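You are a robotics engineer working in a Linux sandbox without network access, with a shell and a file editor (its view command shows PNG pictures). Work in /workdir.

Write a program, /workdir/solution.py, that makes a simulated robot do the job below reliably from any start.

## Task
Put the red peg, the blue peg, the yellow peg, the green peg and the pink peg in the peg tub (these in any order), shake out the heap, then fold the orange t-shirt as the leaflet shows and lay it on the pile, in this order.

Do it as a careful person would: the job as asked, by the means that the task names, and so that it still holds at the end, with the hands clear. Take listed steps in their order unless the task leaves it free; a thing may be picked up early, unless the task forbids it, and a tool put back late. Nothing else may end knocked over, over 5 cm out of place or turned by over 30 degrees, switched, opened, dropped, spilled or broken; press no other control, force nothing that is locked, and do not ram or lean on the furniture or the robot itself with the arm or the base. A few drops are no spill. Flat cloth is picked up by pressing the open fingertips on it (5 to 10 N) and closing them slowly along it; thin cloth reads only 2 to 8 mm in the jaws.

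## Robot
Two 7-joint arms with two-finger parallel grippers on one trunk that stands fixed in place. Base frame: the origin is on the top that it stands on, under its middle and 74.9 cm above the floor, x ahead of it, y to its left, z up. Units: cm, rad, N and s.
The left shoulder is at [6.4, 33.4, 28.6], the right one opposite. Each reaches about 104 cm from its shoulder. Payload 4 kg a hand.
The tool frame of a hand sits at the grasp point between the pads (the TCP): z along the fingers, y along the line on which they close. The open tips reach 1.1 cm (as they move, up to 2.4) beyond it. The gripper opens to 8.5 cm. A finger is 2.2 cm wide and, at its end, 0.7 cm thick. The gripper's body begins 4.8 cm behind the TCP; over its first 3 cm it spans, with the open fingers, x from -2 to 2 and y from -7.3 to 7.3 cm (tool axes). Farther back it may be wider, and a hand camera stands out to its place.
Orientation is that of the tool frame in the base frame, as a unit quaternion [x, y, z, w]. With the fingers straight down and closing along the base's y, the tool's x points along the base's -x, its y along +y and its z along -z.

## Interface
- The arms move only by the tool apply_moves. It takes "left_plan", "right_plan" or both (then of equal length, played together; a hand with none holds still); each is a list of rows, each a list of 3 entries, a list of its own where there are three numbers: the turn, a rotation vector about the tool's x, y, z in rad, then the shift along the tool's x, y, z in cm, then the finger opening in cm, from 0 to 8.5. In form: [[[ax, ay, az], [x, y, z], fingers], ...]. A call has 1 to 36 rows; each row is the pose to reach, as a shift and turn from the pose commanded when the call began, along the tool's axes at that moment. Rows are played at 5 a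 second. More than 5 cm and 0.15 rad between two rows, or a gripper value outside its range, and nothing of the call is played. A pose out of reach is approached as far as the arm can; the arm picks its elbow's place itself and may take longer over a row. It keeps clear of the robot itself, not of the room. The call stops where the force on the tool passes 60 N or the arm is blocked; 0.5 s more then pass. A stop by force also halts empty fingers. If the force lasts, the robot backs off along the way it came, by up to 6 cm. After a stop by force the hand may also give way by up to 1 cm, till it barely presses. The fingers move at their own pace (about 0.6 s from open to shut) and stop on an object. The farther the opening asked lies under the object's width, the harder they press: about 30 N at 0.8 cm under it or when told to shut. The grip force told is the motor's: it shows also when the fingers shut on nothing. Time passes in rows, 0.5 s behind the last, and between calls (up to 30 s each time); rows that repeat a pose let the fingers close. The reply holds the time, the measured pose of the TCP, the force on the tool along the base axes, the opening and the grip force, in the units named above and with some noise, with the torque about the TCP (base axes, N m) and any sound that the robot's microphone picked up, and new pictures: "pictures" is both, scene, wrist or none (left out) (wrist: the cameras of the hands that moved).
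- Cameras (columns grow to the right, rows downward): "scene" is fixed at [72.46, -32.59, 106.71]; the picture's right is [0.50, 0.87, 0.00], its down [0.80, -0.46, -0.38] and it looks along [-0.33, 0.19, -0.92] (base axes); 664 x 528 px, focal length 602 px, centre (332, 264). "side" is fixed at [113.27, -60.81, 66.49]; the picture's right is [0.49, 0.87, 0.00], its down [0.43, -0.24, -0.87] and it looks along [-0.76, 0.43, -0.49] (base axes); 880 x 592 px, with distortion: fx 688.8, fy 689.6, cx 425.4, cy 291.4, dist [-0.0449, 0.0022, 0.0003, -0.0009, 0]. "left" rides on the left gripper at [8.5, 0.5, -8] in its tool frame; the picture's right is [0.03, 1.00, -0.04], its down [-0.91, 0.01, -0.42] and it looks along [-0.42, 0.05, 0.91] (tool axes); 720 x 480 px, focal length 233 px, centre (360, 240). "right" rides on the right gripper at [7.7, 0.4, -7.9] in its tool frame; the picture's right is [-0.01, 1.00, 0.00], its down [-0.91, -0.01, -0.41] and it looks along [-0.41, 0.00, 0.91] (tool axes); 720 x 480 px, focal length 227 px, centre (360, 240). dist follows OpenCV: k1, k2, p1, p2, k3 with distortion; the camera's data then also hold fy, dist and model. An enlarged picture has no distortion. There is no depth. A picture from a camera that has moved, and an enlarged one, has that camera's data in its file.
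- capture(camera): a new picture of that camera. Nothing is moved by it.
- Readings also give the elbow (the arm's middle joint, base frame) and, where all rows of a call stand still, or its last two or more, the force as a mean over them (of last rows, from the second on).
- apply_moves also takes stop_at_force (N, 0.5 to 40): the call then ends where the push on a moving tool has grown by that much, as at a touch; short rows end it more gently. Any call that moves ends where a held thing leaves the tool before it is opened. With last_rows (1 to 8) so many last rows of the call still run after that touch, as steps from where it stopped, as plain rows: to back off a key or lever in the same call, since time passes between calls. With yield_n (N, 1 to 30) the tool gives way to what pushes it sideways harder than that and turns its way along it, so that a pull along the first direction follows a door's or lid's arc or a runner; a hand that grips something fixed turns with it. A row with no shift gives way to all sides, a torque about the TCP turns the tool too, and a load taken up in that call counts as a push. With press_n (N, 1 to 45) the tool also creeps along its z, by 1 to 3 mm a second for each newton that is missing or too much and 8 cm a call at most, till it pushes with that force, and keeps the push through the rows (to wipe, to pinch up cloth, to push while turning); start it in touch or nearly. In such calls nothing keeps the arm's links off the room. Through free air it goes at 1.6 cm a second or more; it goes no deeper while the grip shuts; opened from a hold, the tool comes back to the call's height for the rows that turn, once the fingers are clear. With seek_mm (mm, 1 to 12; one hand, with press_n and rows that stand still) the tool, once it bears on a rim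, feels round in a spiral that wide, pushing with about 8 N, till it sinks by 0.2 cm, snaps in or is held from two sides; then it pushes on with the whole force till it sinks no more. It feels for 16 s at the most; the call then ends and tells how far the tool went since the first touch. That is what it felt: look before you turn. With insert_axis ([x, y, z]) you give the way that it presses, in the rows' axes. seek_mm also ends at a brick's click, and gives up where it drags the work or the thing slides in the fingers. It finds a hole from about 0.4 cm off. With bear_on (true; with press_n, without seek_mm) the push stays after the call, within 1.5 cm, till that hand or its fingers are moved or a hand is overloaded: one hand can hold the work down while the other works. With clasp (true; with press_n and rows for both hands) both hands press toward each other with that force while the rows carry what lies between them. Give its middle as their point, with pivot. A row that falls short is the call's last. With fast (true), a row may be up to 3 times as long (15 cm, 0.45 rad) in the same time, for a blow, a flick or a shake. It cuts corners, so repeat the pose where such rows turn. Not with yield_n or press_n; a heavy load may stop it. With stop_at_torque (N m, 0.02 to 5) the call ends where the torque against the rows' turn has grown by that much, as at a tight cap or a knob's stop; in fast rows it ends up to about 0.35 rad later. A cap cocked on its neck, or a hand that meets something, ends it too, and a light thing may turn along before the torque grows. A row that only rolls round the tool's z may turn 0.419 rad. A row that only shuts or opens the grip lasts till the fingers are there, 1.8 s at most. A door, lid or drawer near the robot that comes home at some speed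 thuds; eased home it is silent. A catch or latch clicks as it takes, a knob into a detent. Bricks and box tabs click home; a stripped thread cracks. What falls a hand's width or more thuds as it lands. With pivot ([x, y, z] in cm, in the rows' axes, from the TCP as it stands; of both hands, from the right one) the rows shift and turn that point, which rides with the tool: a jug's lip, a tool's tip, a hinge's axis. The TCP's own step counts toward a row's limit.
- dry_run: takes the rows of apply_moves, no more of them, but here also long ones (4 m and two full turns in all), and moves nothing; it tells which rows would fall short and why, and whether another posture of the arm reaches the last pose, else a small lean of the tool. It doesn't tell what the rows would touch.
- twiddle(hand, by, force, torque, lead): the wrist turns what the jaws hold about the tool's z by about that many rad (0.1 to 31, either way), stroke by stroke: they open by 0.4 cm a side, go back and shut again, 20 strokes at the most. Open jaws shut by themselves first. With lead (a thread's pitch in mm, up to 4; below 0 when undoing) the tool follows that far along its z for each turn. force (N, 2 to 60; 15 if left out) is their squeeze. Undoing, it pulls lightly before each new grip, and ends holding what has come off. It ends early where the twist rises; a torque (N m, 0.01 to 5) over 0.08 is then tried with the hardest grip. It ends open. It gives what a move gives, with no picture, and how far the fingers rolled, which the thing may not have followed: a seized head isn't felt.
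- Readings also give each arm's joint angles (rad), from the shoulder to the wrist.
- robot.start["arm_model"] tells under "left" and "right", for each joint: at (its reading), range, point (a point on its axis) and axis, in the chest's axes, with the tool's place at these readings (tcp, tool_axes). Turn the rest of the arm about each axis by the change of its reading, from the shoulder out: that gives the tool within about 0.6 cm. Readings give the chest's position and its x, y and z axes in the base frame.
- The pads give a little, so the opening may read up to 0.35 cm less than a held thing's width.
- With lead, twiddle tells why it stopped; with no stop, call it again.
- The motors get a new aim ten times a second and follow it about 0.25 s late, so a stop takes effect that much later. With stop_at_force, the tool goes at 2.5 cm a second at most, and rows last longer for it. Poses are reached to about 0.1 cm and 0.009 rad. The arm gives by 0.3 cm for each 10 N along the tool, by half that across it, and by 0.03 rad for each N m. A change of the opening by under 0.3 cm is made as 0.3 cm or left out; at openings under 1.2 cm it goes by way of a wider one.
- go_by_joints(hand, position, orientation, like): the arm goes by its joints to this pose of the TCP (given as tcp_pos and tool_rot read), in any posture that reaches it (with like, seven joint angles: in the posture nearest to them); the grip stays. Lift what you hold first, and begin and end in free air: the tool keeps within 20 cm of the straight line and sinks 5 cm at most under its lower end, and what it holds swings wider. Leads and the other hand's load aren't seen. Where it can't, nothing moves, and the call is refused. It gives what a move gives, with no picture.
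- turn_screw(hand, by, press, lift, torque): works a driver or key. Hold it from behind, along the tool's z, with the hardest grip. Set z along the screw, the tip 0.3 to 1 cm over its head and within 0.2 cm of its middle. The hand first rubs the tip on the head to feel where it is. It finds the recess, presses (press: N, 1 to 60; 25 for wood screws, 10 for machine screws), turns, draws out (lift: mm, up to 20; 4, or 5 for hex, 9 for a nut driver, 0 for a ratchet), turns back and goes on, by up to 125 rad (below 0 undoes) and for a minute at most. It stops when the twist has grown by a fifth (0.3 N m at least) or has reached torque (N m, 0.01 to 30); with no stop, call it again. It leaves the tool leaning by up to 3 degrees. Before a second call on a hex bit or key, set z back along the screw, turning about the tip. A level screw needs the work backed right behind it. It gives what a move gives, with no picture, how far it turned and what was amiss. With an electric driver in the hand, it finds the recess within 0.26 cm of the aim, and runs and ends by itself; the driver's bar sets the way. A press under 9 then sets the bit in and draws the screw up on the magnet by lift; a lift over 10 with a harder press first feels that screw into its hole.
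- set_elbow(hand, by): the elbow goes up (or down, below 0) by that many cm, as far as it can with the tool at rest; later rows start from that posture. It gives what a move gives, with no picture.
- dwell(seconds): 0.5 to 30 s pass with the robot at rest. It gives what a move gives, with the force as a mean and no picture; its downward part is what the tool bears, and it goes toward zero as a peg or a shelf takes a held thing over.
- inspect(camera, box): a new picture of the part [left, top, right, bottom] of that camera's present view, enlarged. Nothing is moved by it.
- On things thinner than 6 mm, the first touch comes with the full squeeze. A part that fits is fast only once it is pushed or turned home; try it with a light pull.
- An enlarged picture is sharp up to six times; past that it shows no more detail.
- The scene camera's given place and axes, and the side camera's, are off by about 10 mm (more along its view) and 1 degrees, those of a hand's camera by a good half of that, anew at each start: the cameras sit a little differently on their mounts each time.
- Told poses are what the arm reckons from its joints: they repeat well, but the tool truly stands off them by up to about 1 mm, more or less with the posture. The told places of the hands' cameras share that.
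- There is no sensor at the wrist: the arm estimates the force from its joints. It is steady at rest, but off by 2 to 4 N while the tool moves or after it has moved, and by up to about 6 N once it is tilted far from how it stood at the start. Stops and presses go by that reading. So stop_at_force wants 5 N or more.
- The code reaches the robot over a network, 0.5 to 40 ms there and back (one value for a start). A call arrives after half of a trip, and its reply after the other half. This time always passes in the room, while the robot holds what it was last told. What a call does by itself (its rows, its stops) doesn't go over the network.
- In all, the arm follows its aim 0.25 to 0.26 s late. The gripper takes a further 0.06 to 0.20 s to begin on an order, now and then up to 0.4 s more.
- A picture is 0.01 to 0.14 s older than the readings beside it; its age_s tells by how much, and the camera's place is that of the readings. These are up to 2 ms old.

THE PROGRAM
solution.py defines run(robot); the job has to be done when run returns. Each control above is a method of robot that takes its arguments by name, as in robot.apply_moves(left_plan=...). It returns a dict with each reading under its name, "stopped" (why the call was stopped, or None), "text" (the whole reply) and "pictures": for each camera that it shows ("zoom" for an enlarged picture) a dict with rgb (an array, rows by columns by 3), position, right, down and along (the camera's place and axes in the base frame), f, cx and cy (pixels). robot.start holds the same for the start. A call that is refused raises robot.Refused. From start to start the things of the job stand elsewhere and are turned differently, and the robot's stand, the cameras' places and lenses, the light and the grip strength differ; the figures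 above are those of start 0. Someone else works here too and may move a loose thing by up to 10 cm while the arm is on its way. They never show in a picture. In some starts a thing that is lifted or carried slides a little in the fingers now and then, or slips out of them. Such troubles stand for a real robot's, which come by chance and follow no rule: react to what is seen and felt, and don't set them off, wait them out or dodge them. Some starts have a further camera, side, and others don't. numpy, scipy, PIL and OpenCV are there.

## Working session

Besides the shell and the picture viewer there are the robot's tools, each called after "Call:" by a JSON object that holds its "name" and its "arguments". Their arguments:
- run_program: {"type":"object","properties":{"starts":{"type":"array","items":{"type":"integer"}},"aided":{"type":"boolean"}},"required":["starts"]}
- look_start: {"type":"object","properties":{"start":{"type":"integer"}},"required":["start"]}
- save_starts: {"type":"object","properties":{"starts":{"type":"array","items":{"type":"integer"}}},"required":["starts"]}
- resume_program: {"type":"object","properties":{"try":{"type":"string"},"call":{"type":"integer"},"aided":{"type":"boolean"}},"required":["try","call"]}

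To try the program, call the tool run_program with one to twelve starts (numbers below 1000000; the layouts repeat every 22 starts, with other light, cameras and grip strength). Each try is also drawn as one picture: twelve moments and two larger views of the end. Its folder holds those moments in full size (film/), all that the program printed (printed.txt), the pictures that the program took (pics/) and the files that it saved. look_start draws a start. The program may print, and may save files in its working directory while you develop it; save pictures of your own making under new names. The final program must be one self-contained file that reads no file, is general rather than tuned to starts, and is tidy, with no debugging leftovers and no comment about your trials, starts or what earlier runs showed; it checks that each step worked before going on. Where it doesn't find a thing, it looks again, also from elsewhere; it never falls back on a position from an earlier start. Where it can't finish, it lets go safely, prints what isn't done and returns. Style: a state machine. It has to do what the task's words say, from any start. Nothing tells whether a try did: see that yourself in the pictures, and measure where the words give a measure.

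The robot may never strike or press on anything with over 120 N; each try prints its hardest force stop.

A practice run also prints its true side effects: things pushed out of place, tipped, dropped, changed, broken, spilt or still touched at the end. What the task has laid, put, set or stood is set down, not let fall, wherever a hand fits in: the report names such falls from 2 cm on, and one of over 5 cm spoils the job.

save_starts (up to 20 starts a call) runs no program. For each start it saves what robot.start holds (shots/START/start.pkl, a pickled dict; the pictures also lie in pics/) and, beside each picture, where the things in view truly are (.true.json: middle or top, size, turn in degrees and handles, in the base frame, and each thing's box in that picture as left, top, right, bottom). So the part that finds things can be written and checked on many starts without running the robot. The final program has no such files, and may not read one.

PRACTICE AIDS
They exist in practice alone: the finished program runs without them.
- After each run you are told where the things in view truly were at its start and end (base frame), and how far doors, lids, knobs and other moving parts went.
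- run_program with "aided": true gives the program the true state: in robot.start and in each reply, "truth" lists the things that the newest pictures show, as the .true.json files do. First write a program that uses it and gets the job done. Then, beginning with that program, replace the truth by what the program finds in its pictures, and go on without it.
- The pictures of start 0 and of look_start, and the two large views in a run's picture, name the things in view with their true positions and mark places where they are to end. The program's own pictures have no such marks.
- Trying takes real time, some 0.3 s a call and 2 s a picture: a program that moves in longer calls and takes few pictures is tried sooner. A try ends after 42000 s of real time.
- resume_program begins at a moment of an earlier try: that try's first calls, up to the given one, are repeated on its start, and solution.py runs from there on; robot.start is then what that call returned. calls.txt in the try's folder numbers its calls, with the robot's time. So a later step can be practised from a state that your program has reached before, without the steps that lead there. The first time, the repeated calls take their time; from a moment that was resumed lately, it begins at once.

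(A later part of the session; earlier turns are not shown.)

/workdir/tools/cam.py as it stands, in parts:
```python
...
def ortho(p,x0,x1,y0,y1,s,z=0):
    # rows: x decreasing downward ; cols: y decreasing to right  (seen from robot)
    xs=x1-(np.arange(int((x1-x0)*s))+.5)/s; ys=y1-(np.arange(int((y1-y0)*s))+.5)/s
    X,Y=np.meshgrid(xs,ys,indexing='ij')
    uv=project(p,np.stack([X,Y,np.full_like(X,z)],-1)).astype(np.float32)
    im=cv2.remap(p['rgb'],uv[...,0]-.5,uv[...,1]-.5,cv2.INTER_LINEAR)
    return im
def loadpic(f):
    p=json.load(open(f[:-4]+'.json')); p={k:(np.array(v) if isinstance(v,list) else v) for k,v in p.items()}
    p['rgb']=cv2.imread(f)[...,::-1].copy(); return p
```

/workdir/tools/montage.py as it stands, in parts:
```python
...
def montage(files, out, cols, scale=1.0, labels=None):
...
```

View /workdir/view/a.png

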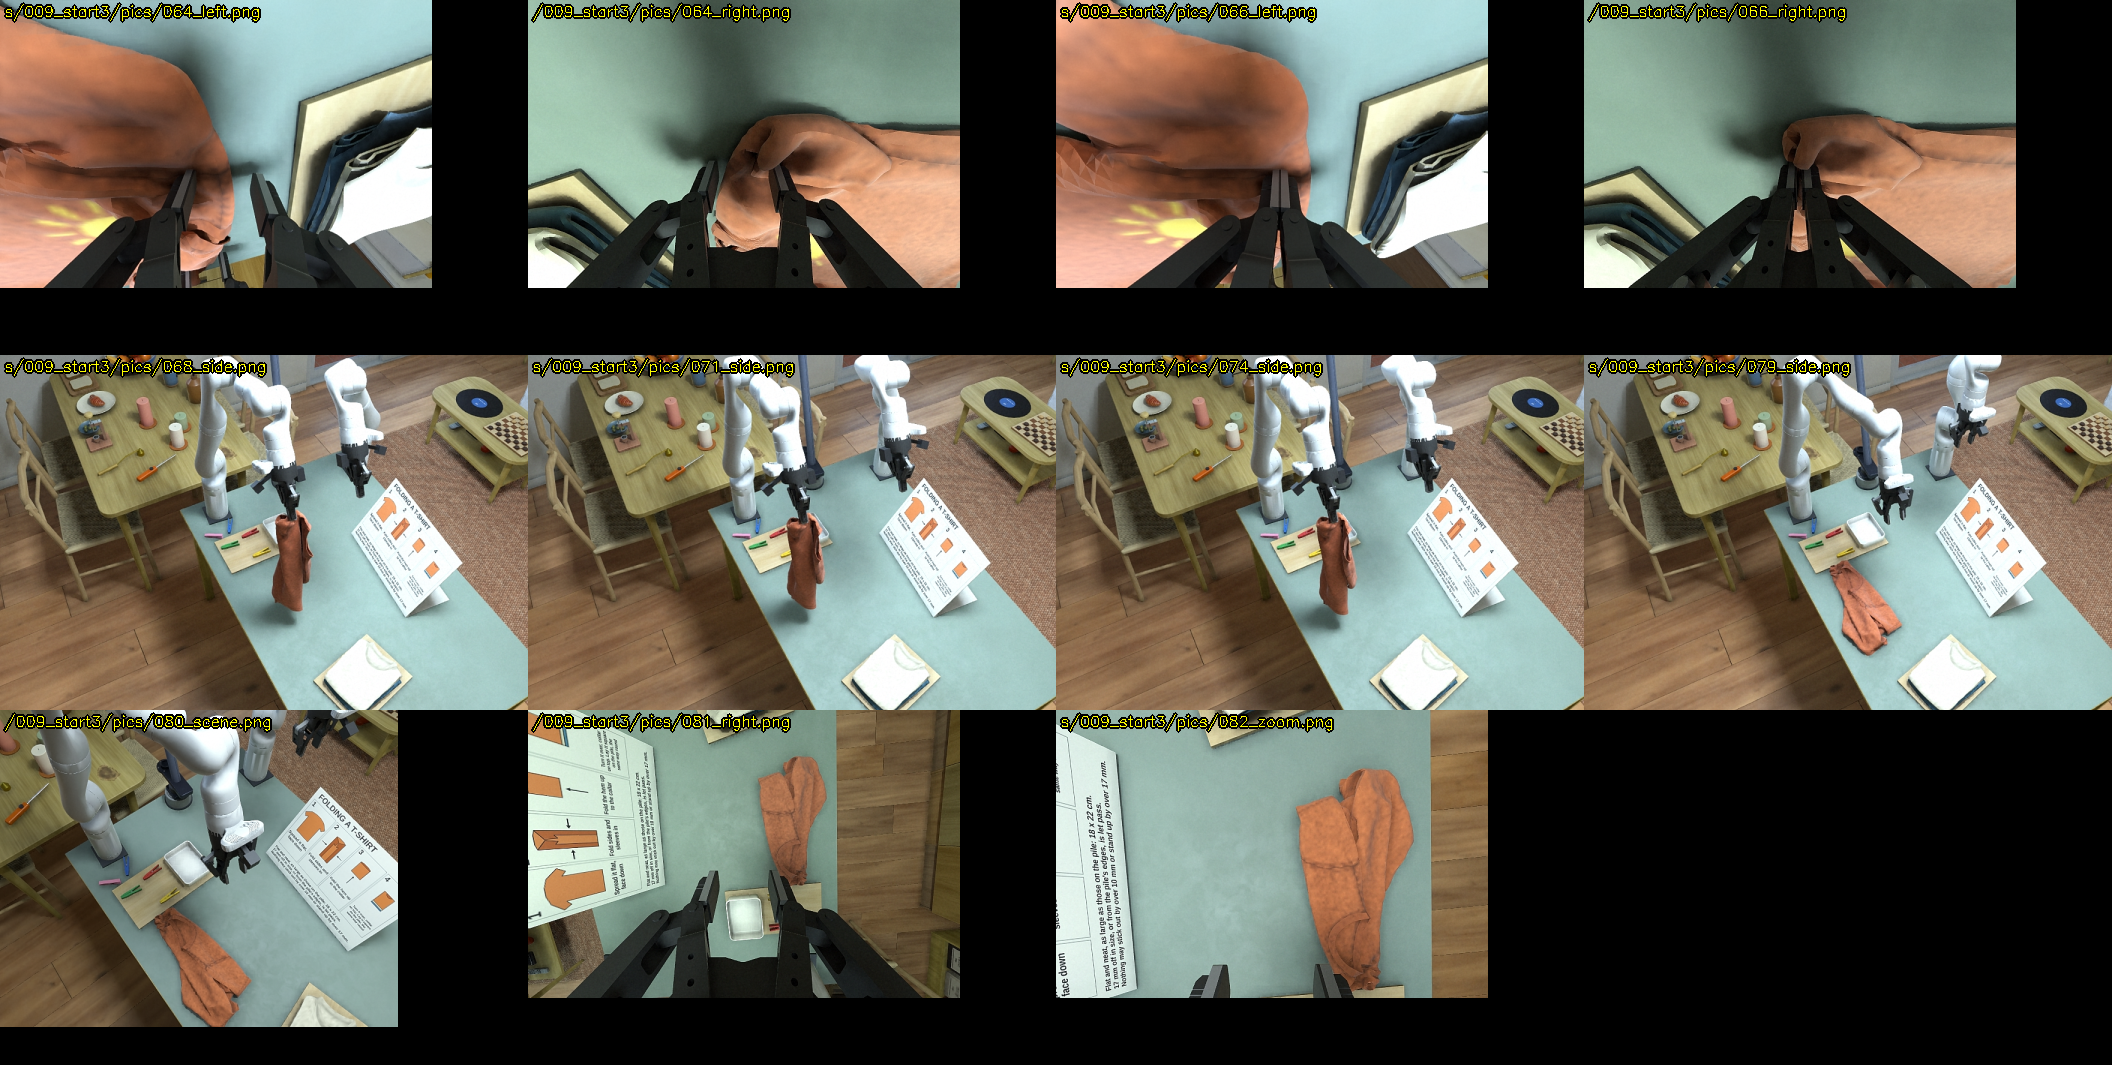

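```bash
cd /workdir; ls; ls runs dev tools view | head -100; cat dev/base0.py; cat tools/cam.py
```

```text
dev
pics
runs
shots
solution.py
start0
tools
view
dev:
base0.py
e1.py
e2.py
e3.py
e4.py
e5.py

runs:
003_start0
004_start0
004_start13
004_start3
004_start9
005_start3
006_start3
007_start0
007_start13
007_start3
007_start9
008_start3
009_start3

tools:
cam.py
lb.py
lg.py
montage.py

view:
a.png
b.png
m1.png
m2.png
import time, math, json
import numpy as np, cv2
from scipy.spatial.transform import Rotation as Rot, Slerp

_lf=open("log.txt","a")
def print(*a,**k):
    _lf.write(" ".join(str(x) for x in a)+"\n"); _lf.flush()
def unit(v):
    v=np.asarray(v,float); return v/np.linalg.norm(v)
def frame(z, y):
    z=unit(z); y=np.asarray(y,float); y=unit(y-z*(y@z)); return np.column_stack([np.cross(y,z),y,z])
def down(yaw=0.0, tilt=0.0, toward=0.0):
    """fingers down; yaw turns about base z; tilt leans the fingertips toward heading `toward`"""
    R=Rot.from_euler('z',yaw).as_matrix()@np.diag([-1.,1,-1])
    ax=np.array([math.sin(toward),-math.cos(toward),0])
    return Rot.from_rotvec(ax*tilt).as_matrix()@R
D=math.radians
class Bot:
    def __init__(s,robot):
        s.r=robot; s.last=robot.start; s.grip={h:min(8.5,robot.start[h+'_opening']) for h in('left','right')}
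        for h in s.grip:
            if robot.start[h+'_grasp_force']>5: s.grip[h]=0
        s.t0=time.time()
    def pose(s,h):
        return np.array(s.last[h+'_tcp_pos']),Rot.from_quat(s.last[h+'_tool_rot']).as_matrix()
    def note(s,rep,tag=''):
        if 'left_tcp_pos' in rep: s.last=rep
        L=s.last
        print(f"[{time.time()-s.t0:6.1f}] t={L['t']} {tag} stop={rep.get('stopped')} L={L['left_tcp_pos']} o={L['left_opening']} F={L['left_wrist_force']} R={L['right_tcp_pos']} o={L['right_opening']} F={L['right_wrist_force']}",flush=True)
        print('      qL',L['left_joint angles'],L['left_elbow'],'qR',L['right_joint angles'],L['right_elbow'])
        extra=[l for l in rep['text'].split('\n') if not l.startswith(('t:','left_','right_','chest'))]
        if extra: print('      TXT',' / '.join(extra)[:600])
        if 'truth' in rep:
            tr=rep['truth']; tr=tr['things'] if isinstance(tr,dict) else tr
            for x in tr:
                if 'orange' in x['name']: print('      ',{k:v for k,v in x.items() if k not in('name','box','corners')})
        return rep
    def play(s,paths,tag='',**kw):
        n=len(next(iter(paths.values())))
        for a in range(0,n,36):
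            plans={}
            for h,path in paths.items():
                p0,R0=s.pose(h)
                plans[h+'_plan']=[[Rot.from_matrix(R0.T@R).as_rotvec().tolist(),(R0.T@(np.asarray(p)-p0)).tolist(),float(g)] for p,R,g in path[a:a+36]]
                s.grip[h]=path[a:a+36][-1][2]
            k=dict(kw)
            if a+36<n: k['pictures']='none'
            k.setdefault('pictures','none')
            rep=s.note(s.r.apply_moves(**plans,**k),tag)
            if rep['stopped']: break
        return rep
    def via(s,ways,step=4.0,turn=0.13,tag='',hold=0,**kw):
        """ways: {hand:[(p,R,g)...]} equal counts"""
        cur={h:(*s.pose(h),s.grip[h]) for h in ways}; paths={h:[] for h in ways}
        for i in range(len(next(iter(ways.values())))):
            nxt={}; n=1
            for h in ways:
                w=ways[h][i]
                p=cur[h][0] if w[0] is None else np.asarray(w[0],float); R=cur[h][1] if w[1] is None else w[1]; g=cur[h][2] if w[2] is None else w[2]
                nxt[h]=(p,R,g)
                n=max(n,math.ceil(np.linalg.norm(p-cur[h][0])/step),math.ceil(Rot.from_matrix(cur[h][1].T@R).magnitude()/turn))
                if len(w)>3: n=max(n,w[3])
            for h in ways:
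                rv=Rot.from_matrix(cur[h][1].T@nxt[h][1]).as_rotvec()
                for k in range(1,n+1):
                    f=k/n
                    paths[h].append((cur[h][0]+f*(nxt[h][0]-cur[h][0]),cur[h][1]@Rot.from_rotvec(rv*f).as_matrix(),cur[h][2]+f*(nxt[h][2]-cur[h][2])))
            cur=nxt
        for h in ways: paths[h]+=[paths[h][-1]]*hold
        return s.play(paths,tag=tag,**kw)
    def go(s,h,p=None,R=None,g=None,n=1,**kw):
        return s.via({h:[(p,R,g,n)]},**kw)
    def cap(s,*cams):
        out={}
        for c in cams:
            rep=s.r.capture(camera=c); out.update(rep['pictures'])
        s.note(rep,'cap')
        return out
    def truth(s,rep,name):
        tr=rep['truth']; tr=tr['things'] if isinstance(tr,dict) else tr
        return next((x for x in tr if x['name']==name),None)

def tool(heading, tilt=0.0, toward=None):
    """camera side faces `heading`; fingertips lean by tilt toward `toward` (default heading)"""
    toward=heading if toward is None else toward
    R=Rot.from_euler('z',heading).as_matrix()@np.diag([1.,-1,-1])
    return Rot.from_rotvec(np.array([math.sin(toward),-math.cos(toward),0])*tilt).as_matrix()@R
BASE={'left':np.array([6.,33.]),'right':np.array([6.,-33.])}
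def azim(h,p): d=np.asarray(p[:2])-BASE[h]; return math.atan2(d[1],d[0])
def joints_to(b,h,p,R):
    az=azim(h,p); like=[-az if h=='left' else az,0.4,0,1.5,0,1.2,0]
    rep=b.r.go_by_joints(hand=h,position=[float(x) for x in p],orientation=Rot.from_matrix(R).as_quat().tolist(),like=like)
    b.note(rep,'joints'); print(rep[h+'_joint angles']); return rep

def ext(w): return math.sqrt(5.715**2-(w/2-0.55)**2)-3.27
def near(a,ref,period=math.pi): return ref+(a-ref+period/2)%period-period/2
FAST=dict(step=9,turn=0.3,fast=True)

def pinch(b,spec,table,w=4.5,above=7,lay=0.3,pics='wrist',depth=0.15):
    """spec {hand:(xy,R)}"""
    def z(R,w): return table+ext(w)*abs(R[2,2])+(w/2+0.35)*abs(R[2,1])+1.0*abs(R[2,0])
    b.via({h:[([*g,above],R,w)] for h,(g,R) in spec.items()},tag='above',**FAST)
    b.via({h:[([*g,z(R,w)+lay-depth],R,w,3)] for h,(g,R) in spec.items()},hold=1,tag='press',pictures=pics)
    b.play({h:[(np.array([*g,z(R,0)-depth]),R,0)] for h,(g,R) in spec.items()},tag='pinch',pictures=pics)
def release(b,hands,w=4.5):
    b.play({h:[(*b.pose(h),w)] for h in hands},tag='open')
def zoom(b,cam,box):
    return b.r.inspect(camera=cam,box=box)['pictures']['zoom']
import numpy as np, cv2, json, pickle
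def project(p, P):
    P=np.asarray(P,float); d=P-np.asarray(p['position'])
    z=d@np.asarray(p['along']); x=d@np.asarray(p['right'])/z; y=d@np.asarray(p['down'])/z
    if 'dist' in p and p['dist'] is not None:
        k1,k2,p1,p2,k3=p['dist']; r2=x*x+y*y; g=1+k1*r2+k2*r2*r2+k3*r2**3
        x,y=x*g+2*p1*x*y+p2*(r2+2*x*x), y*g+p1*(r2+2*y*y)+2*p2*x*y
    u=p['cx']+p['f']*x; v=p['cy']+p.get('fy',p['f'])*y
    u=np.where(z>1,u,-1e4); v=np.where(z>1,v,-1e4)
    return np.stack([u,v],-1)
def ortho(p,x0,x1,y0,y1,s,z=0):
    # rows: x decreasing downward ; cols: y decreasing to right  (seen from robot)
    xs=x1-(np.arange(int((x1-x0)*s))+.5)/s; ys=y1-(np.arange(int((y1-y0)*s))+.5)/s
    X,Y=np.meshgrid(xs,ys,indexing='ij')
    uv=project(p,np.stack([X,Y,np.full_like(X,z)],-1)).astype(np.float32)
    im=cv2.remap(p['rgb'],uv[...,0]-.5,uv[...,1]-.5,cv2.INTER_LINEAR)
    return im
def loadpic(f):
    p=json.load(open(f[:-4]+'.json')); p={k:(np.array(v) if isinstance(v,list) else v) for k,v in p.items()}
    p['rgb']=cv2.imread(f)[...,::-1].copy(); return p
```

```bash
cd /workdir; cat dev/e4.py; echo -----; cat dev/e5.py; echo ----; cat /tmp/k.py; cat tools/montage.py; cat tools/lb.py
```

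```text
def run(robot):
    import os
    sid=int(os.getcwd().split('start')[-1])
    b=Bot(robot)
    joints_to(b,'left',[38,25,45],tool(azim('left',[38,25]),D(20)))
    joints_to(b,'right',[50,-20,30],tool(azim('right',[50,-20]),0))
    if sid==0:
        for i in range(3):
            b.go('right',[60,-10,20],tool(D(20)),tag='a'); b.go('right',[40,-40,20],tool(D(-80)),tag='b'); b.go('right',[48,-10,72],tool(D(30),D(70)),tag='c',**FAST)
        b.note(robot.dwell(seconds=3),'dwell')
        b.go('right',[60,-10,20],tool(D(20)),tag='a')
        b.note(robot.set_elbow(hand='right',by=20),'elbow')
        b.go('right',[60,-10,20],tool(D(110)),tag='roll'); b.go('right',[60,-10,20],tool(D(20)),tag='roll');b.go('right',[60,-10,20],tool(D(-100)),tag='roll')
        b.note(robot.set_elbow(hand='right',by=-10),'elbow')
        b.go('right',[60,-20,20],tool(D(-100)),tag='x');b.go('right',[60,-10,20],tool(D(-100)),tag='x')
        b.cap('side','scene')
    if sid==3:
        b.go('left',[48,0,30],tool(0))
        for d in (26,22,18,15,12,9):
            b.go('right',[48,-d,30],tool(0),tag=f'gap{d}')
        b.cap('side')
        b.via({'left':[([48,0,30],None,0)],'right':[([48,-30,30],None,0)]})
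        b.via({'left':[([48,0,30],tool(D(90)),0)],'right':[([48,-30,30],tool(D(-90)),0)]})
        for d in (26,22,18,15,12,9):
            b.go('right',[48,-d,30],None,tag=f'gap{d}')
        b.cap('side')
        b.via({'left':[([75,0,30],tool(D(90),D(20),0),0)],'right':[([75,-18,30],tool(D(-90),D(20),0),0)]})
        b.cap('side')
    if sid==9:
        for x,t in ((75,0),(80,15),(85,30),(90,40),(95,50),(100,60),(104,75),(108,85)):
            b.go('right',[x,-25,10],tool(D(5),D(t)),tag=f'far{x}')
        b.cap('side')
        b.go('right',[50,-30,30],tool(0))
        for p in ([30,-30,15],[22,-30,12],[18,-25,12],[15,-20,12],[10,-14,12],[16,-36,12]):
            b.go('right',p,tool(azim('right',p)),tag=f'near{p}')
        b.cap('side')
    if sid==13:
        b.go('right',[60,-30,20],tool(0))
        for g in (4.5,0,8.5,3,0,1.5,0): b.play({'right':[(*b.pose('right'),g)]},tag=f'grip{g}')
        p,R=b.pose('right'); b.play({'right':[(p+[0,0,.1*i],R,g) for i,g in enumerate((3,3,3,3,0,0,0))]},tag='gm')
        b.go('right',[60,-30,5],None); b.go('right',[60,-30,1],None,stop_at_force=6,tag='touch'); b.note(robot.dwell(seconds=0.5),'dw')
        for k in range(4):
            p,R=b.pose('right'); b.play({'right':[([p[0],p[1],p[2]-.15],R,0)]*3},tag='deeper'); print(b.last['right_mean force'])
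        b.go('right',[60,-30,20],None)
        b.go('right',[60,-30,70],tool(0,D(70)),step=14,turn=.4,fast=True,tag='fast up')
        p,R=b.pose('right')
        b.play({'right':[(p-[0,0,z],R,0) for z in (14,28,14,0,14,28,14,0)]},fast=True,tag='shake')
        b.play({'right':[(p-[0,0,z],R,0) for z in (14,0,14,0,14,0,14,0)]},fast=True,tag='shake')
        b.play({'right':[(p,R@Rot.from_rotvec([0,z,0]).as_matrix(),0) for z in (-.44,0,-.44,0,-.44,0,-.44,0)]},fast=True,tag='shake')
        rep=robot.inspect(camera='right',box=[270,180,450,300]); print({k:(v if k!='rgb' else v.shape) for k,v in rep['pictures']['zoom'].items()})
        rep=robot.inspect(camera='right',box=[180,0,540,300]); print({k:(v if k!='rgb' else v.shape) for k,v in rep['pictures']['zoom'].items()})
        rep=robot.inspect(camera='scene',box=[200,200,500,500]); print({k:(v if k!='rgb' else v.shape) for k,v in rep['pictures']['zoom'].items()}); b.note(rep)
        print(robot.dry_run(right_plan=[[[0,0,0],[0,0,10],0]],left_plan=[[[0,0,0],[0,0,10],0]]))
-----
def run(robot):
    b=Bot(robot); table=-0.6
    RL=tool(D(90),D(17),D(-31)); RR=tool(D(-90),0)
    b.via({'left':[([60,3,30],RL,None)],'right':[([66,-28,25],RR,None)]},**FAST)
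    pinch(b,{'left':([74.6,-8.5],RL),'right':([73.3,-28],RR)},table)
    T=lambda h,t: tool(D(90 if h=='left' else -90),D(t),0)
    ym=-13
    def both(x,z,t,w): return {'left':([x,ym+w,z],T('left',t),None),'right':([x,ym-w,z],T('right',t),None)}
    def seq(ws,**k): return b.via({h:[x[h] for x in ws] for h in('left','right')},**k)
    seq([both(66,25,15,10),both(58,52,30,11)],tag='lift',**FAST)
    b.cap('side')
    seq([both(58,52,30,16)],step=1.2,stop_at_force=5,tag='stretch')
    w=(b.pose('left')[0][1]-b.pose('right')[0][1])/2-0.6
    b.cap('side')
    ws=[both(58+dx,52+dz,30,w) for dx,dz in [(5,2),(5,2),(-4,-3),(-4,-3)]*3+[(0,0)]]
    seq(ws,fast=True,step=14,tag='shake')
    b.cap('side')
    seq([both(80,48,45,w),both(80,43,45,w),both(77,36,40,w),both(41,4,0,w),both(39,3,0,w)],tag='lay')
    release(b,('left','right'))
    b.via({'left':[([38,ym+w,15],None,None),([35,20,45],tool(0),None)],'right':[([38,ym-w,15],None,None),([50,-13,36],tool(0,D(20)),None)]},**FAST)
    b.cap('side','scene','right'); zoom(b,'right',[200,20,520,300])
----
import pickle,numpy as np,math,sys,time
exec(open('dev/base0.py').read().replace('_lf=open("log.txt","a")','_lf=sys.stdout'))
s=pickle.load(open('shots/0/start.pkl','rb')); m=s['arm_model']['right']
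at=np.array(m['at']);pt=np.array(m['point'])+[0,0,28.58];ax=np.array(m['axis']);ax/=np.linalg.norm(ax,axis=1)[:,None];tcp=np.array(m['tcp'])+[0,0,28.58];TA=np.array(m['tool_axes']).T
def fk(q):
    R=np.eye(3);t=np.zeros(3);P=[];A=[]
    Rs=Rot.from_rotvec(ax*(q-at)[:,None]).as_matrix()
    for i in range(7):
        P.append(R@pt[i]+t);A.append(R@ax[i]); t=t+R@(pt[i]-Rs[i]@pt[i]); R=R@Rs[i]
    return R@tcp+t,R@TA,np.array(P),np.array(A)
def go(q,p,R,W,step=4,turn=.13):
    p0,R0,_,_=fk(q); rv=Rot.from_matrix(R0.T@R).as_rotvec(); n=max(math.ceil(np.linalg.norm(p-p0)/step),math.ceil(np.linalg.norm(rv)/turn),1)
    for k in range(1,n+1):
        pk=p0+(p-p0)*k/n;Rk=R0@Rot.from_rotvec(rv*k/n).as_matrix()
        for it in range(3):
            c,C,P,A=fk(q); e=np.r_[(pk-c)/100,Rot.from_matrix(Rk@C.T).as_rotvec()*.3]
            J=np.vstack([np.cross(A,c-P).T/100,A.T*.3])
            q=q+W*(J.T@np.linalg.solve((J*W)@J.T+1e-5*np.eye(6),e))
    return q
data=[([60,-10,20],tool(D(20)),[0.382,0.74,-0.045,1.112,0.033,1.286,-0.066]),([40,-40,20],tool(D(-80)),[0.152,0.232,0.435,1.99,-0.12,0.944,-1.049]),([48,-10,72],tool(D(30),D(70)),[0.986,-0.257,0.309,1.382,0.257,0.792,-0.159]),
([60,-10,20],tool(D(20)),[0.651,0.768,0.525,1.127,-0.368,1.333,0.18]),([40,-40,20],tool(D(-80)),[0.667,0.363,1.141,2.004,-0.386,1.025,-0.738]),([48,-10,72],tool(D(30),D(70)),[1.655,-0.377,0.592,1.396,0.78,0.944,-0.51]),([60,-10,20],tool(D(20)),[3.06,-0.956,2.032,1.133,0.829,1.482,-0.52])]
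q=np.array([0.264, 0.374, -0.028, 1.417, 0.01, 1.356, -0.01]); t=time.time()
for p,R,qq in data:
    r=go(q,np.array(p,float),R,np.ones(7)); print(r.round(2),qq,(fk(np.array(qq))[0]-p).round(2),fk(np.array(qq))[2][3].round(1)); q=np.array(qq)
print(time.time()-t)
print(fk(np.zeros(7))[2].round(2),fk(np.zeros(7))[3].round(3),fk(np.zeros(7))[:2])
import sys, cv2, numpy as np
def montage(files, out, cols, scale=1.0, labels=None):
    ims=[]
    for i,f in enumerate(files):
        im=cv2.imread(f) if isinstance(f,str) else f.copy()
        if scale!=1: im=cv2.resize(im,None,fx=scale,fy=scale,interpolation=cv2.INTER_AREA)
        lab=labels[i] if labels else (f[-30:] if isinstance(f,str) else str(i))
        cv2.putText(im,str(lab),(4,16),0,0.5,(0,0,0),3);cv2.putText(im,str(lab),(4,16),0,0.5,(0,255,255),1)
        ims.append(im)
    h=max(i.shape[0] for i in ims);w=max(i.shape[1] for i in ims)
    rows=(len(ims)+cols-1)//cols
    M=np.zeros((rows*h,cols*w,3),np.uint8)
    for k,im in enumerate(ims):
        r,c=divmod(k,cols);M[r*h:r*h+im.shape[0],c*w:c*w+im.shape[1]]=im
    cv2.imwrite(out,M)
if __name__=='__main__':
    montage(sys.argv[4:],sys.argv[1],int(sys.argv[2]),float(sys.argv[3]))
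import sys,re
for l in open(sys.argv[1]):
    l=l.rstrip()
    if l.startswith('[') and 't=' in l and ' cap ' not in l: print(re.sub(r'stop=stopped.*? L=','STOP L=',l).replace('stop=None','').replace(', ',','))
    if 'TXT' in l:
        l=re.sub(r"(left|right) joints allow a turn about the tool's z of: \[.*?\]( / )?",'',l)
        if l.strip() not in('TXT','TXT taken') and 'stopped in' not in l: print(l[:300])
    if l.startswith('#'): print(l)
```

View /workdir/start0/pics/000_scene.png

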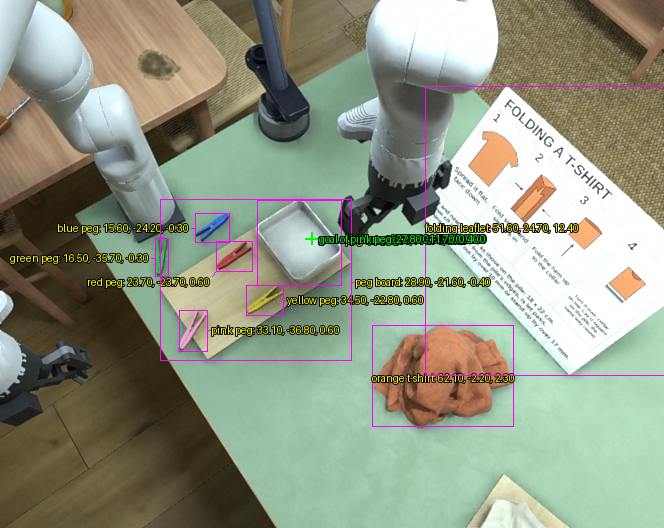

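```bash
cd /workdir; ls runs/008_start3/pics runs/008_start3/film | head -60; python tools/lb.py runs/008_start3/log.txt | cut -c1-220
```

```text
runs/008_start3/film:
00_56s.png
01_56s.png
02_62s.png
03_62s.png
04_72s.png
05_80s.png
06_80s.png
07_86s.png
08_91s.png
09_91s.png
10_92s.png
11_92s.png

runs/008_start3/pics:
037_scene.json
037_scene.png
044_right.json
044_right.png
045_right.json
045_right.png
048_side.json
048_side.png
049_scene.json
049_scene.png
051_side.json
051_side.png
054_side.json
054_side.png
058_side.json
058_side.png
059_scene.json
059_scene.png
060_right.json
060_right.png
[  42.3] t=60.0 lay  L=[48.32,8.42,4.08] o=0.21 F=[1.4,-6.1,2.8] R=[48.38,-37.97,4.22] o=0.47 F=[0.3,5.7,-0.9]
[  56.5] t=61.6 open  L=[48.27,8.65,3.95] o=0.21 F=[0.4,0.2,2.3] R=[48.36,-37.95,4.22] o=4.47 F=[0.3,0.9,0.3]
[  64.6] t=62.5   L=[48.27,8.62,3.95] o=0.21 F=[0.2,0.1,2.4] R=[47.99,-36.17,19.85] o=4.47 F=[0.9,-0.2,0.1]
[ 136.7] t=72.5 joints  L=[48.27,8.64,3.96] o=0.21 F=[0.3,0.1,2.4] R=[55.08,-20.02,30.01] o=4.47 F=[-0.2,0.1,-0.9]
[ 160.1] t=75.6 press  L=[48.27,8.64,3.96] o=0.21 F=[0.2,0.2,2.5] R=[68.42,-4.41,1.85] o=4.47 F=[0.8,0.2,1.4]
[ 172.0] t=76.8 pinch  L=[48.27,8.64,3.97] o=0.21 F=[0.2,0.2,2.5] R=[68.63,-4.47,2.03] o=0.31 F=[-0.7,-1.0,4.7]
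[ 196.1] t=79.7 lift  L=[54.97,-1.88,51.91] o=0.21 F=[-1.6,-0.8,1.5] R=[55.01,-27.0,51.55] o=0.31 F=[-0.9,1.5,0.1]
[ 210.8] t=81.4 stretch STOP L=[54.83,-0.51,51.86] o=0.21 F=[-2.3,-3.1,2.7] R=[55.0,-28.36,51.46] o=0.31 F=[-0.7,3.5,0.0]
[ 250.2] t=86.4 lay  L=[40.27,0.51,4.22] o=0.21 F=[1.4,-3.1,1.8] R=[40.01,-26.58,4.07] o=0.31 F=[0.5,3.2,0.1]
[ 264.8] t=88.8 open  L=[40.09,0.61,4.16] o=4.55 F=[0.8,0.7,1.3] R=[39.94,-26.57,4.0] o=4.55 F=[0.1,-0.8,-0.2]
[ 270.8] t=91.5   L=[35.09,19.97,44.87] o=4.55 F=[1.8,0.6,1.1] R=[44.93,-12.99,38.06] o=4.55 F=[-0.8,-0.3,0.9]
```

```bash
cd /workdir; python tools/montage.py view/a.png 2 0.8 runs/008_start3/pics/051_side.png runs/008_start3/pics/054_side.png runs/008_start3/pics/058_side.png runs/008_start3/pics/060_right.png; cat runs/008_start3/calls.txt | tail -30 | cut -c1-150
```

```text
16 40.6 s apply_moves
17 40.7 s capture
18 42.0 s apply_moves
19 44.4 s apply_moves
20 44.4 s capture
21 45.8 s apply_moves
22 47.8 s apply_moves
23 51.3 s apply_moves
24 51.3 s capture
25 56.2 s apply_moves
26 56.2 s capture
27 56.3 s capture
28 60.0 s apply_moves
29 61.6 s apply_moves
30 62.5 s apply_moves
31 72.5 s go_by_joints
32 75.6 s apply_moves
33 76.8 s apply_moves
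34 79.7 s apply_moves
35 79.7 s capture
36 79.7 s capture
37 81.4 s apply_moves
38 81.4 s capture
39 86.4 s apply_moves
40 86.4 s capture
41 88.8 s apply_moves
42 91.5 s apply_moves
43 91.5 s capture
44 91.5 s capture
45 91.6 s capture
```

View /workdir/view/a.png

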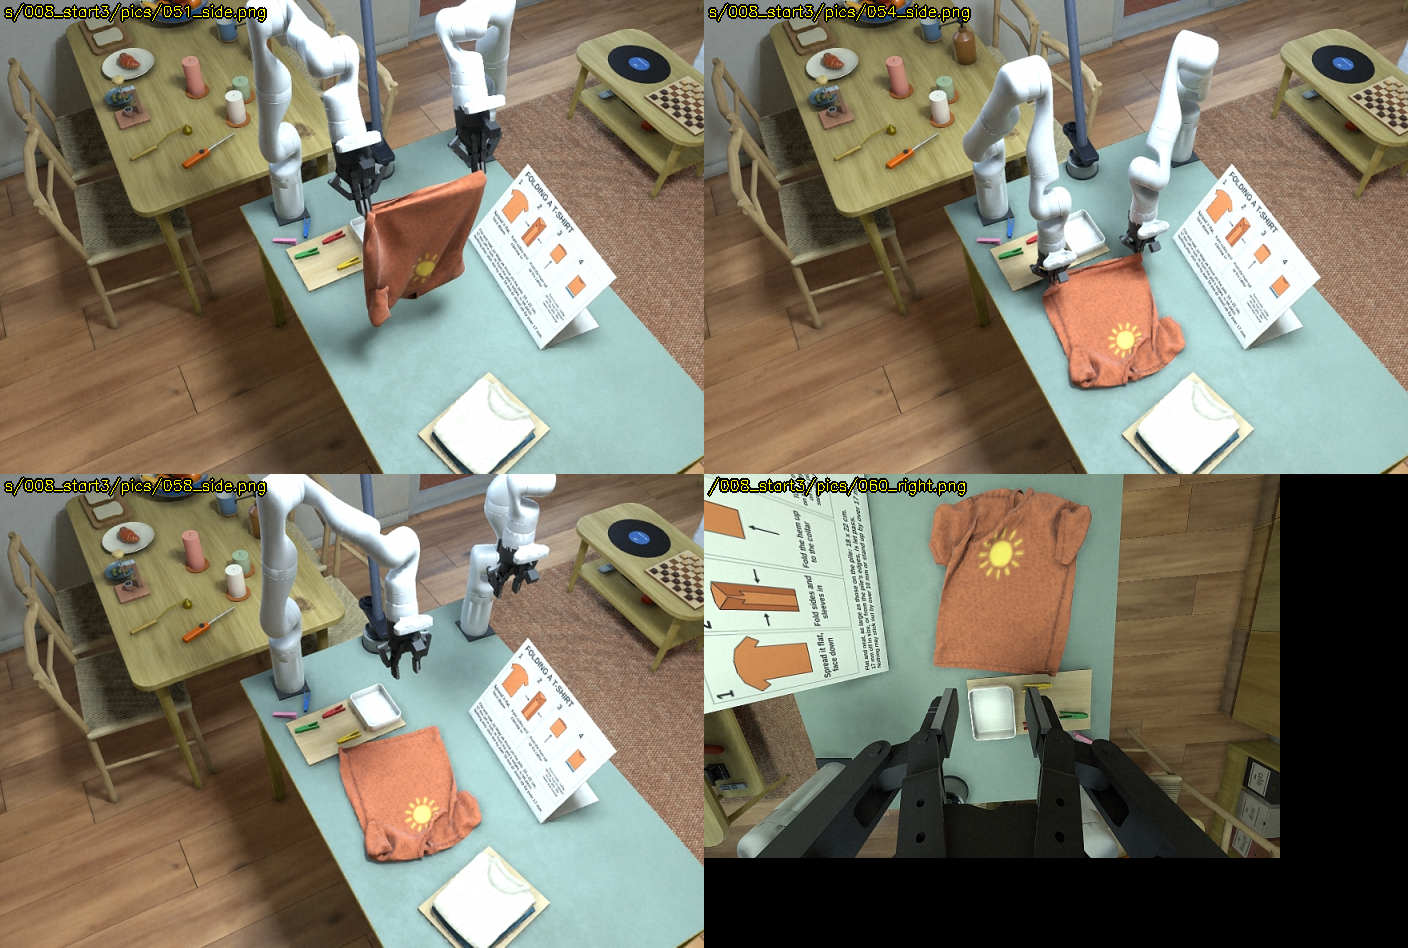

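```bash
cd /workdir; cat > tools/ov.py <<'E'
import sys; sys.path.insert(0,'/workdir/tools')
from cam import *
from montage import montage
def grid(im,x0,x1,y0,y1,s):
    im=im[...,::-1].copy()
    for x in range(int(np.ceil(x0/10))*10,int(x1)+1,10):
        r=int((x1-x)*s); cv2.line(im,(0,r),(12,r),(0,0,0),1); cv2.putText(im,str(x),(12,r+4),0,.4,(0,0,0),1)
        for y in range(int(np.ceil(y0/10))*10,int(y1)+1,10): cv2.drawMarker(im,(int((y1-y)*s),r),(255,0,0),0,7,1)
    for y in range(int(np.ceil(y0/10))*10,int(y1)+1,10):
        c=int((y1-y)*s); cv2.putText(im,str(y),(c-10,im.shape[0]-4),0,.4,(0,0,0),1)
    return im
if __name__=='__main__':
    x0,x1,y0,y1,s,z=map(float,sys.argv[2].split(','))
    ims=[grid(ortho(loadpic(f),x0,x1,y0,y1,s,z),x0,x1,y0,y1,s) for f in sys.argv[3:]]
    montage(ims,sys.argv[1],min(len(ims),int(1500//ims[0].shape[1])),1,[f[-22:] for f in sys.argv[3:]])
E
python tools/ov.py view/a.png 30,85,-45,15,11,0 runs/008_start3/pics/060_right.png runs/008_start3/pics/059_scene.png; python tools/lb.py runs/009_start3/log.txt | cut -c1-220; grep -m1 own_corners runs/009_start3/log.txt
```

```text
[   2.0] t=94.3   L=[59.98,3.09,30.11] o=4.55 F=[-0.8,1.5,1.8] R=[66.08,-28.06,25.05] o=4.55 F=[0.7,0.4,-0.1]
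[   3.3] t=96.0 above  L=[74.65,-8.46,7.08] o=4.55 F=[0.5,1.8,1.8] R=[73.36,-28.0,7.01] o=4.55 F=[0.4,-0.5,-0.5]
[  10.9] t=97.3 press  L=[74.61,-8.58,2.59] o=4.55 F=[-0.6,0.2,4.2] R=[73.31,-28.0,1.97] o=4.55 F=[0.6,-1.0,2.9]
[  26.0] t=98.8 pinch  L=[74.64,-8.68,2.15] o=0.0 F=[-1.1,0.1,8.8] R=[73.39,-27.88,2.17] o=0.39 F=[-1.6,0.0,10.3]
[  54.8] t=101.6 lift  L=[58.05,-1.9,51.55] o=0.0 F=[-1.6,0.0,2.0] R=[58.34,-24.07,51.4] o=0.39 F=[-2.2,1.0,0.0]
[  86.7] t=104.9 stretch  L=[57.97,2.98,51.97] o=0.0 F=[-1.8,0.3,3.2] R=[57.96,-28.96,51.93] o=0.39 F=[-0.4,1.5,0.8]
[ 183.5] t=116.0 shake  L=[57.97,2.4,51.95] o=0.0 F=[-0.5,0.2,1.7] R=[58.0,-28.44,52.06] o=0.39 F=[-1.4,0.6,-0.8]
[ 245.0] t=121.5 lay  L=[39.21,2.11,2.98] o=0.0 F=[0.2,0.6,2.4] R=[39.2,-28.27,2.97] o=0.39 F=[1.6,0.8,1.6]
[ 255.6] t=122.8 open  L=[39.2,2.1,2.98] o=4.55 F=[0.3,0.5,2.1] R=[39.14,-28.26,2.89] o=4.47 F=[0.8,0.3,0.8]
[ 268.1] t=126.0   L=[35.01,19.9,45.03] o=4.55 F=[0.0,0.8,0.4] R=[50.14,-13.03,36.03] o=4.47 F=[-1.0,0.7,-0.9]
       {'centre': [59.3, -16.5, 0.1], 'top_z': 3.6, 'own_corners': [[38.9, -0.7, -0.4], [38.2, -26.3, 1.2], [72.4, -28.6, 1.9], [70.1, -1.9, -0.5]], 'lies_open': 0.8, 'neck': [73.9, -20.1, -0.4]}
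```

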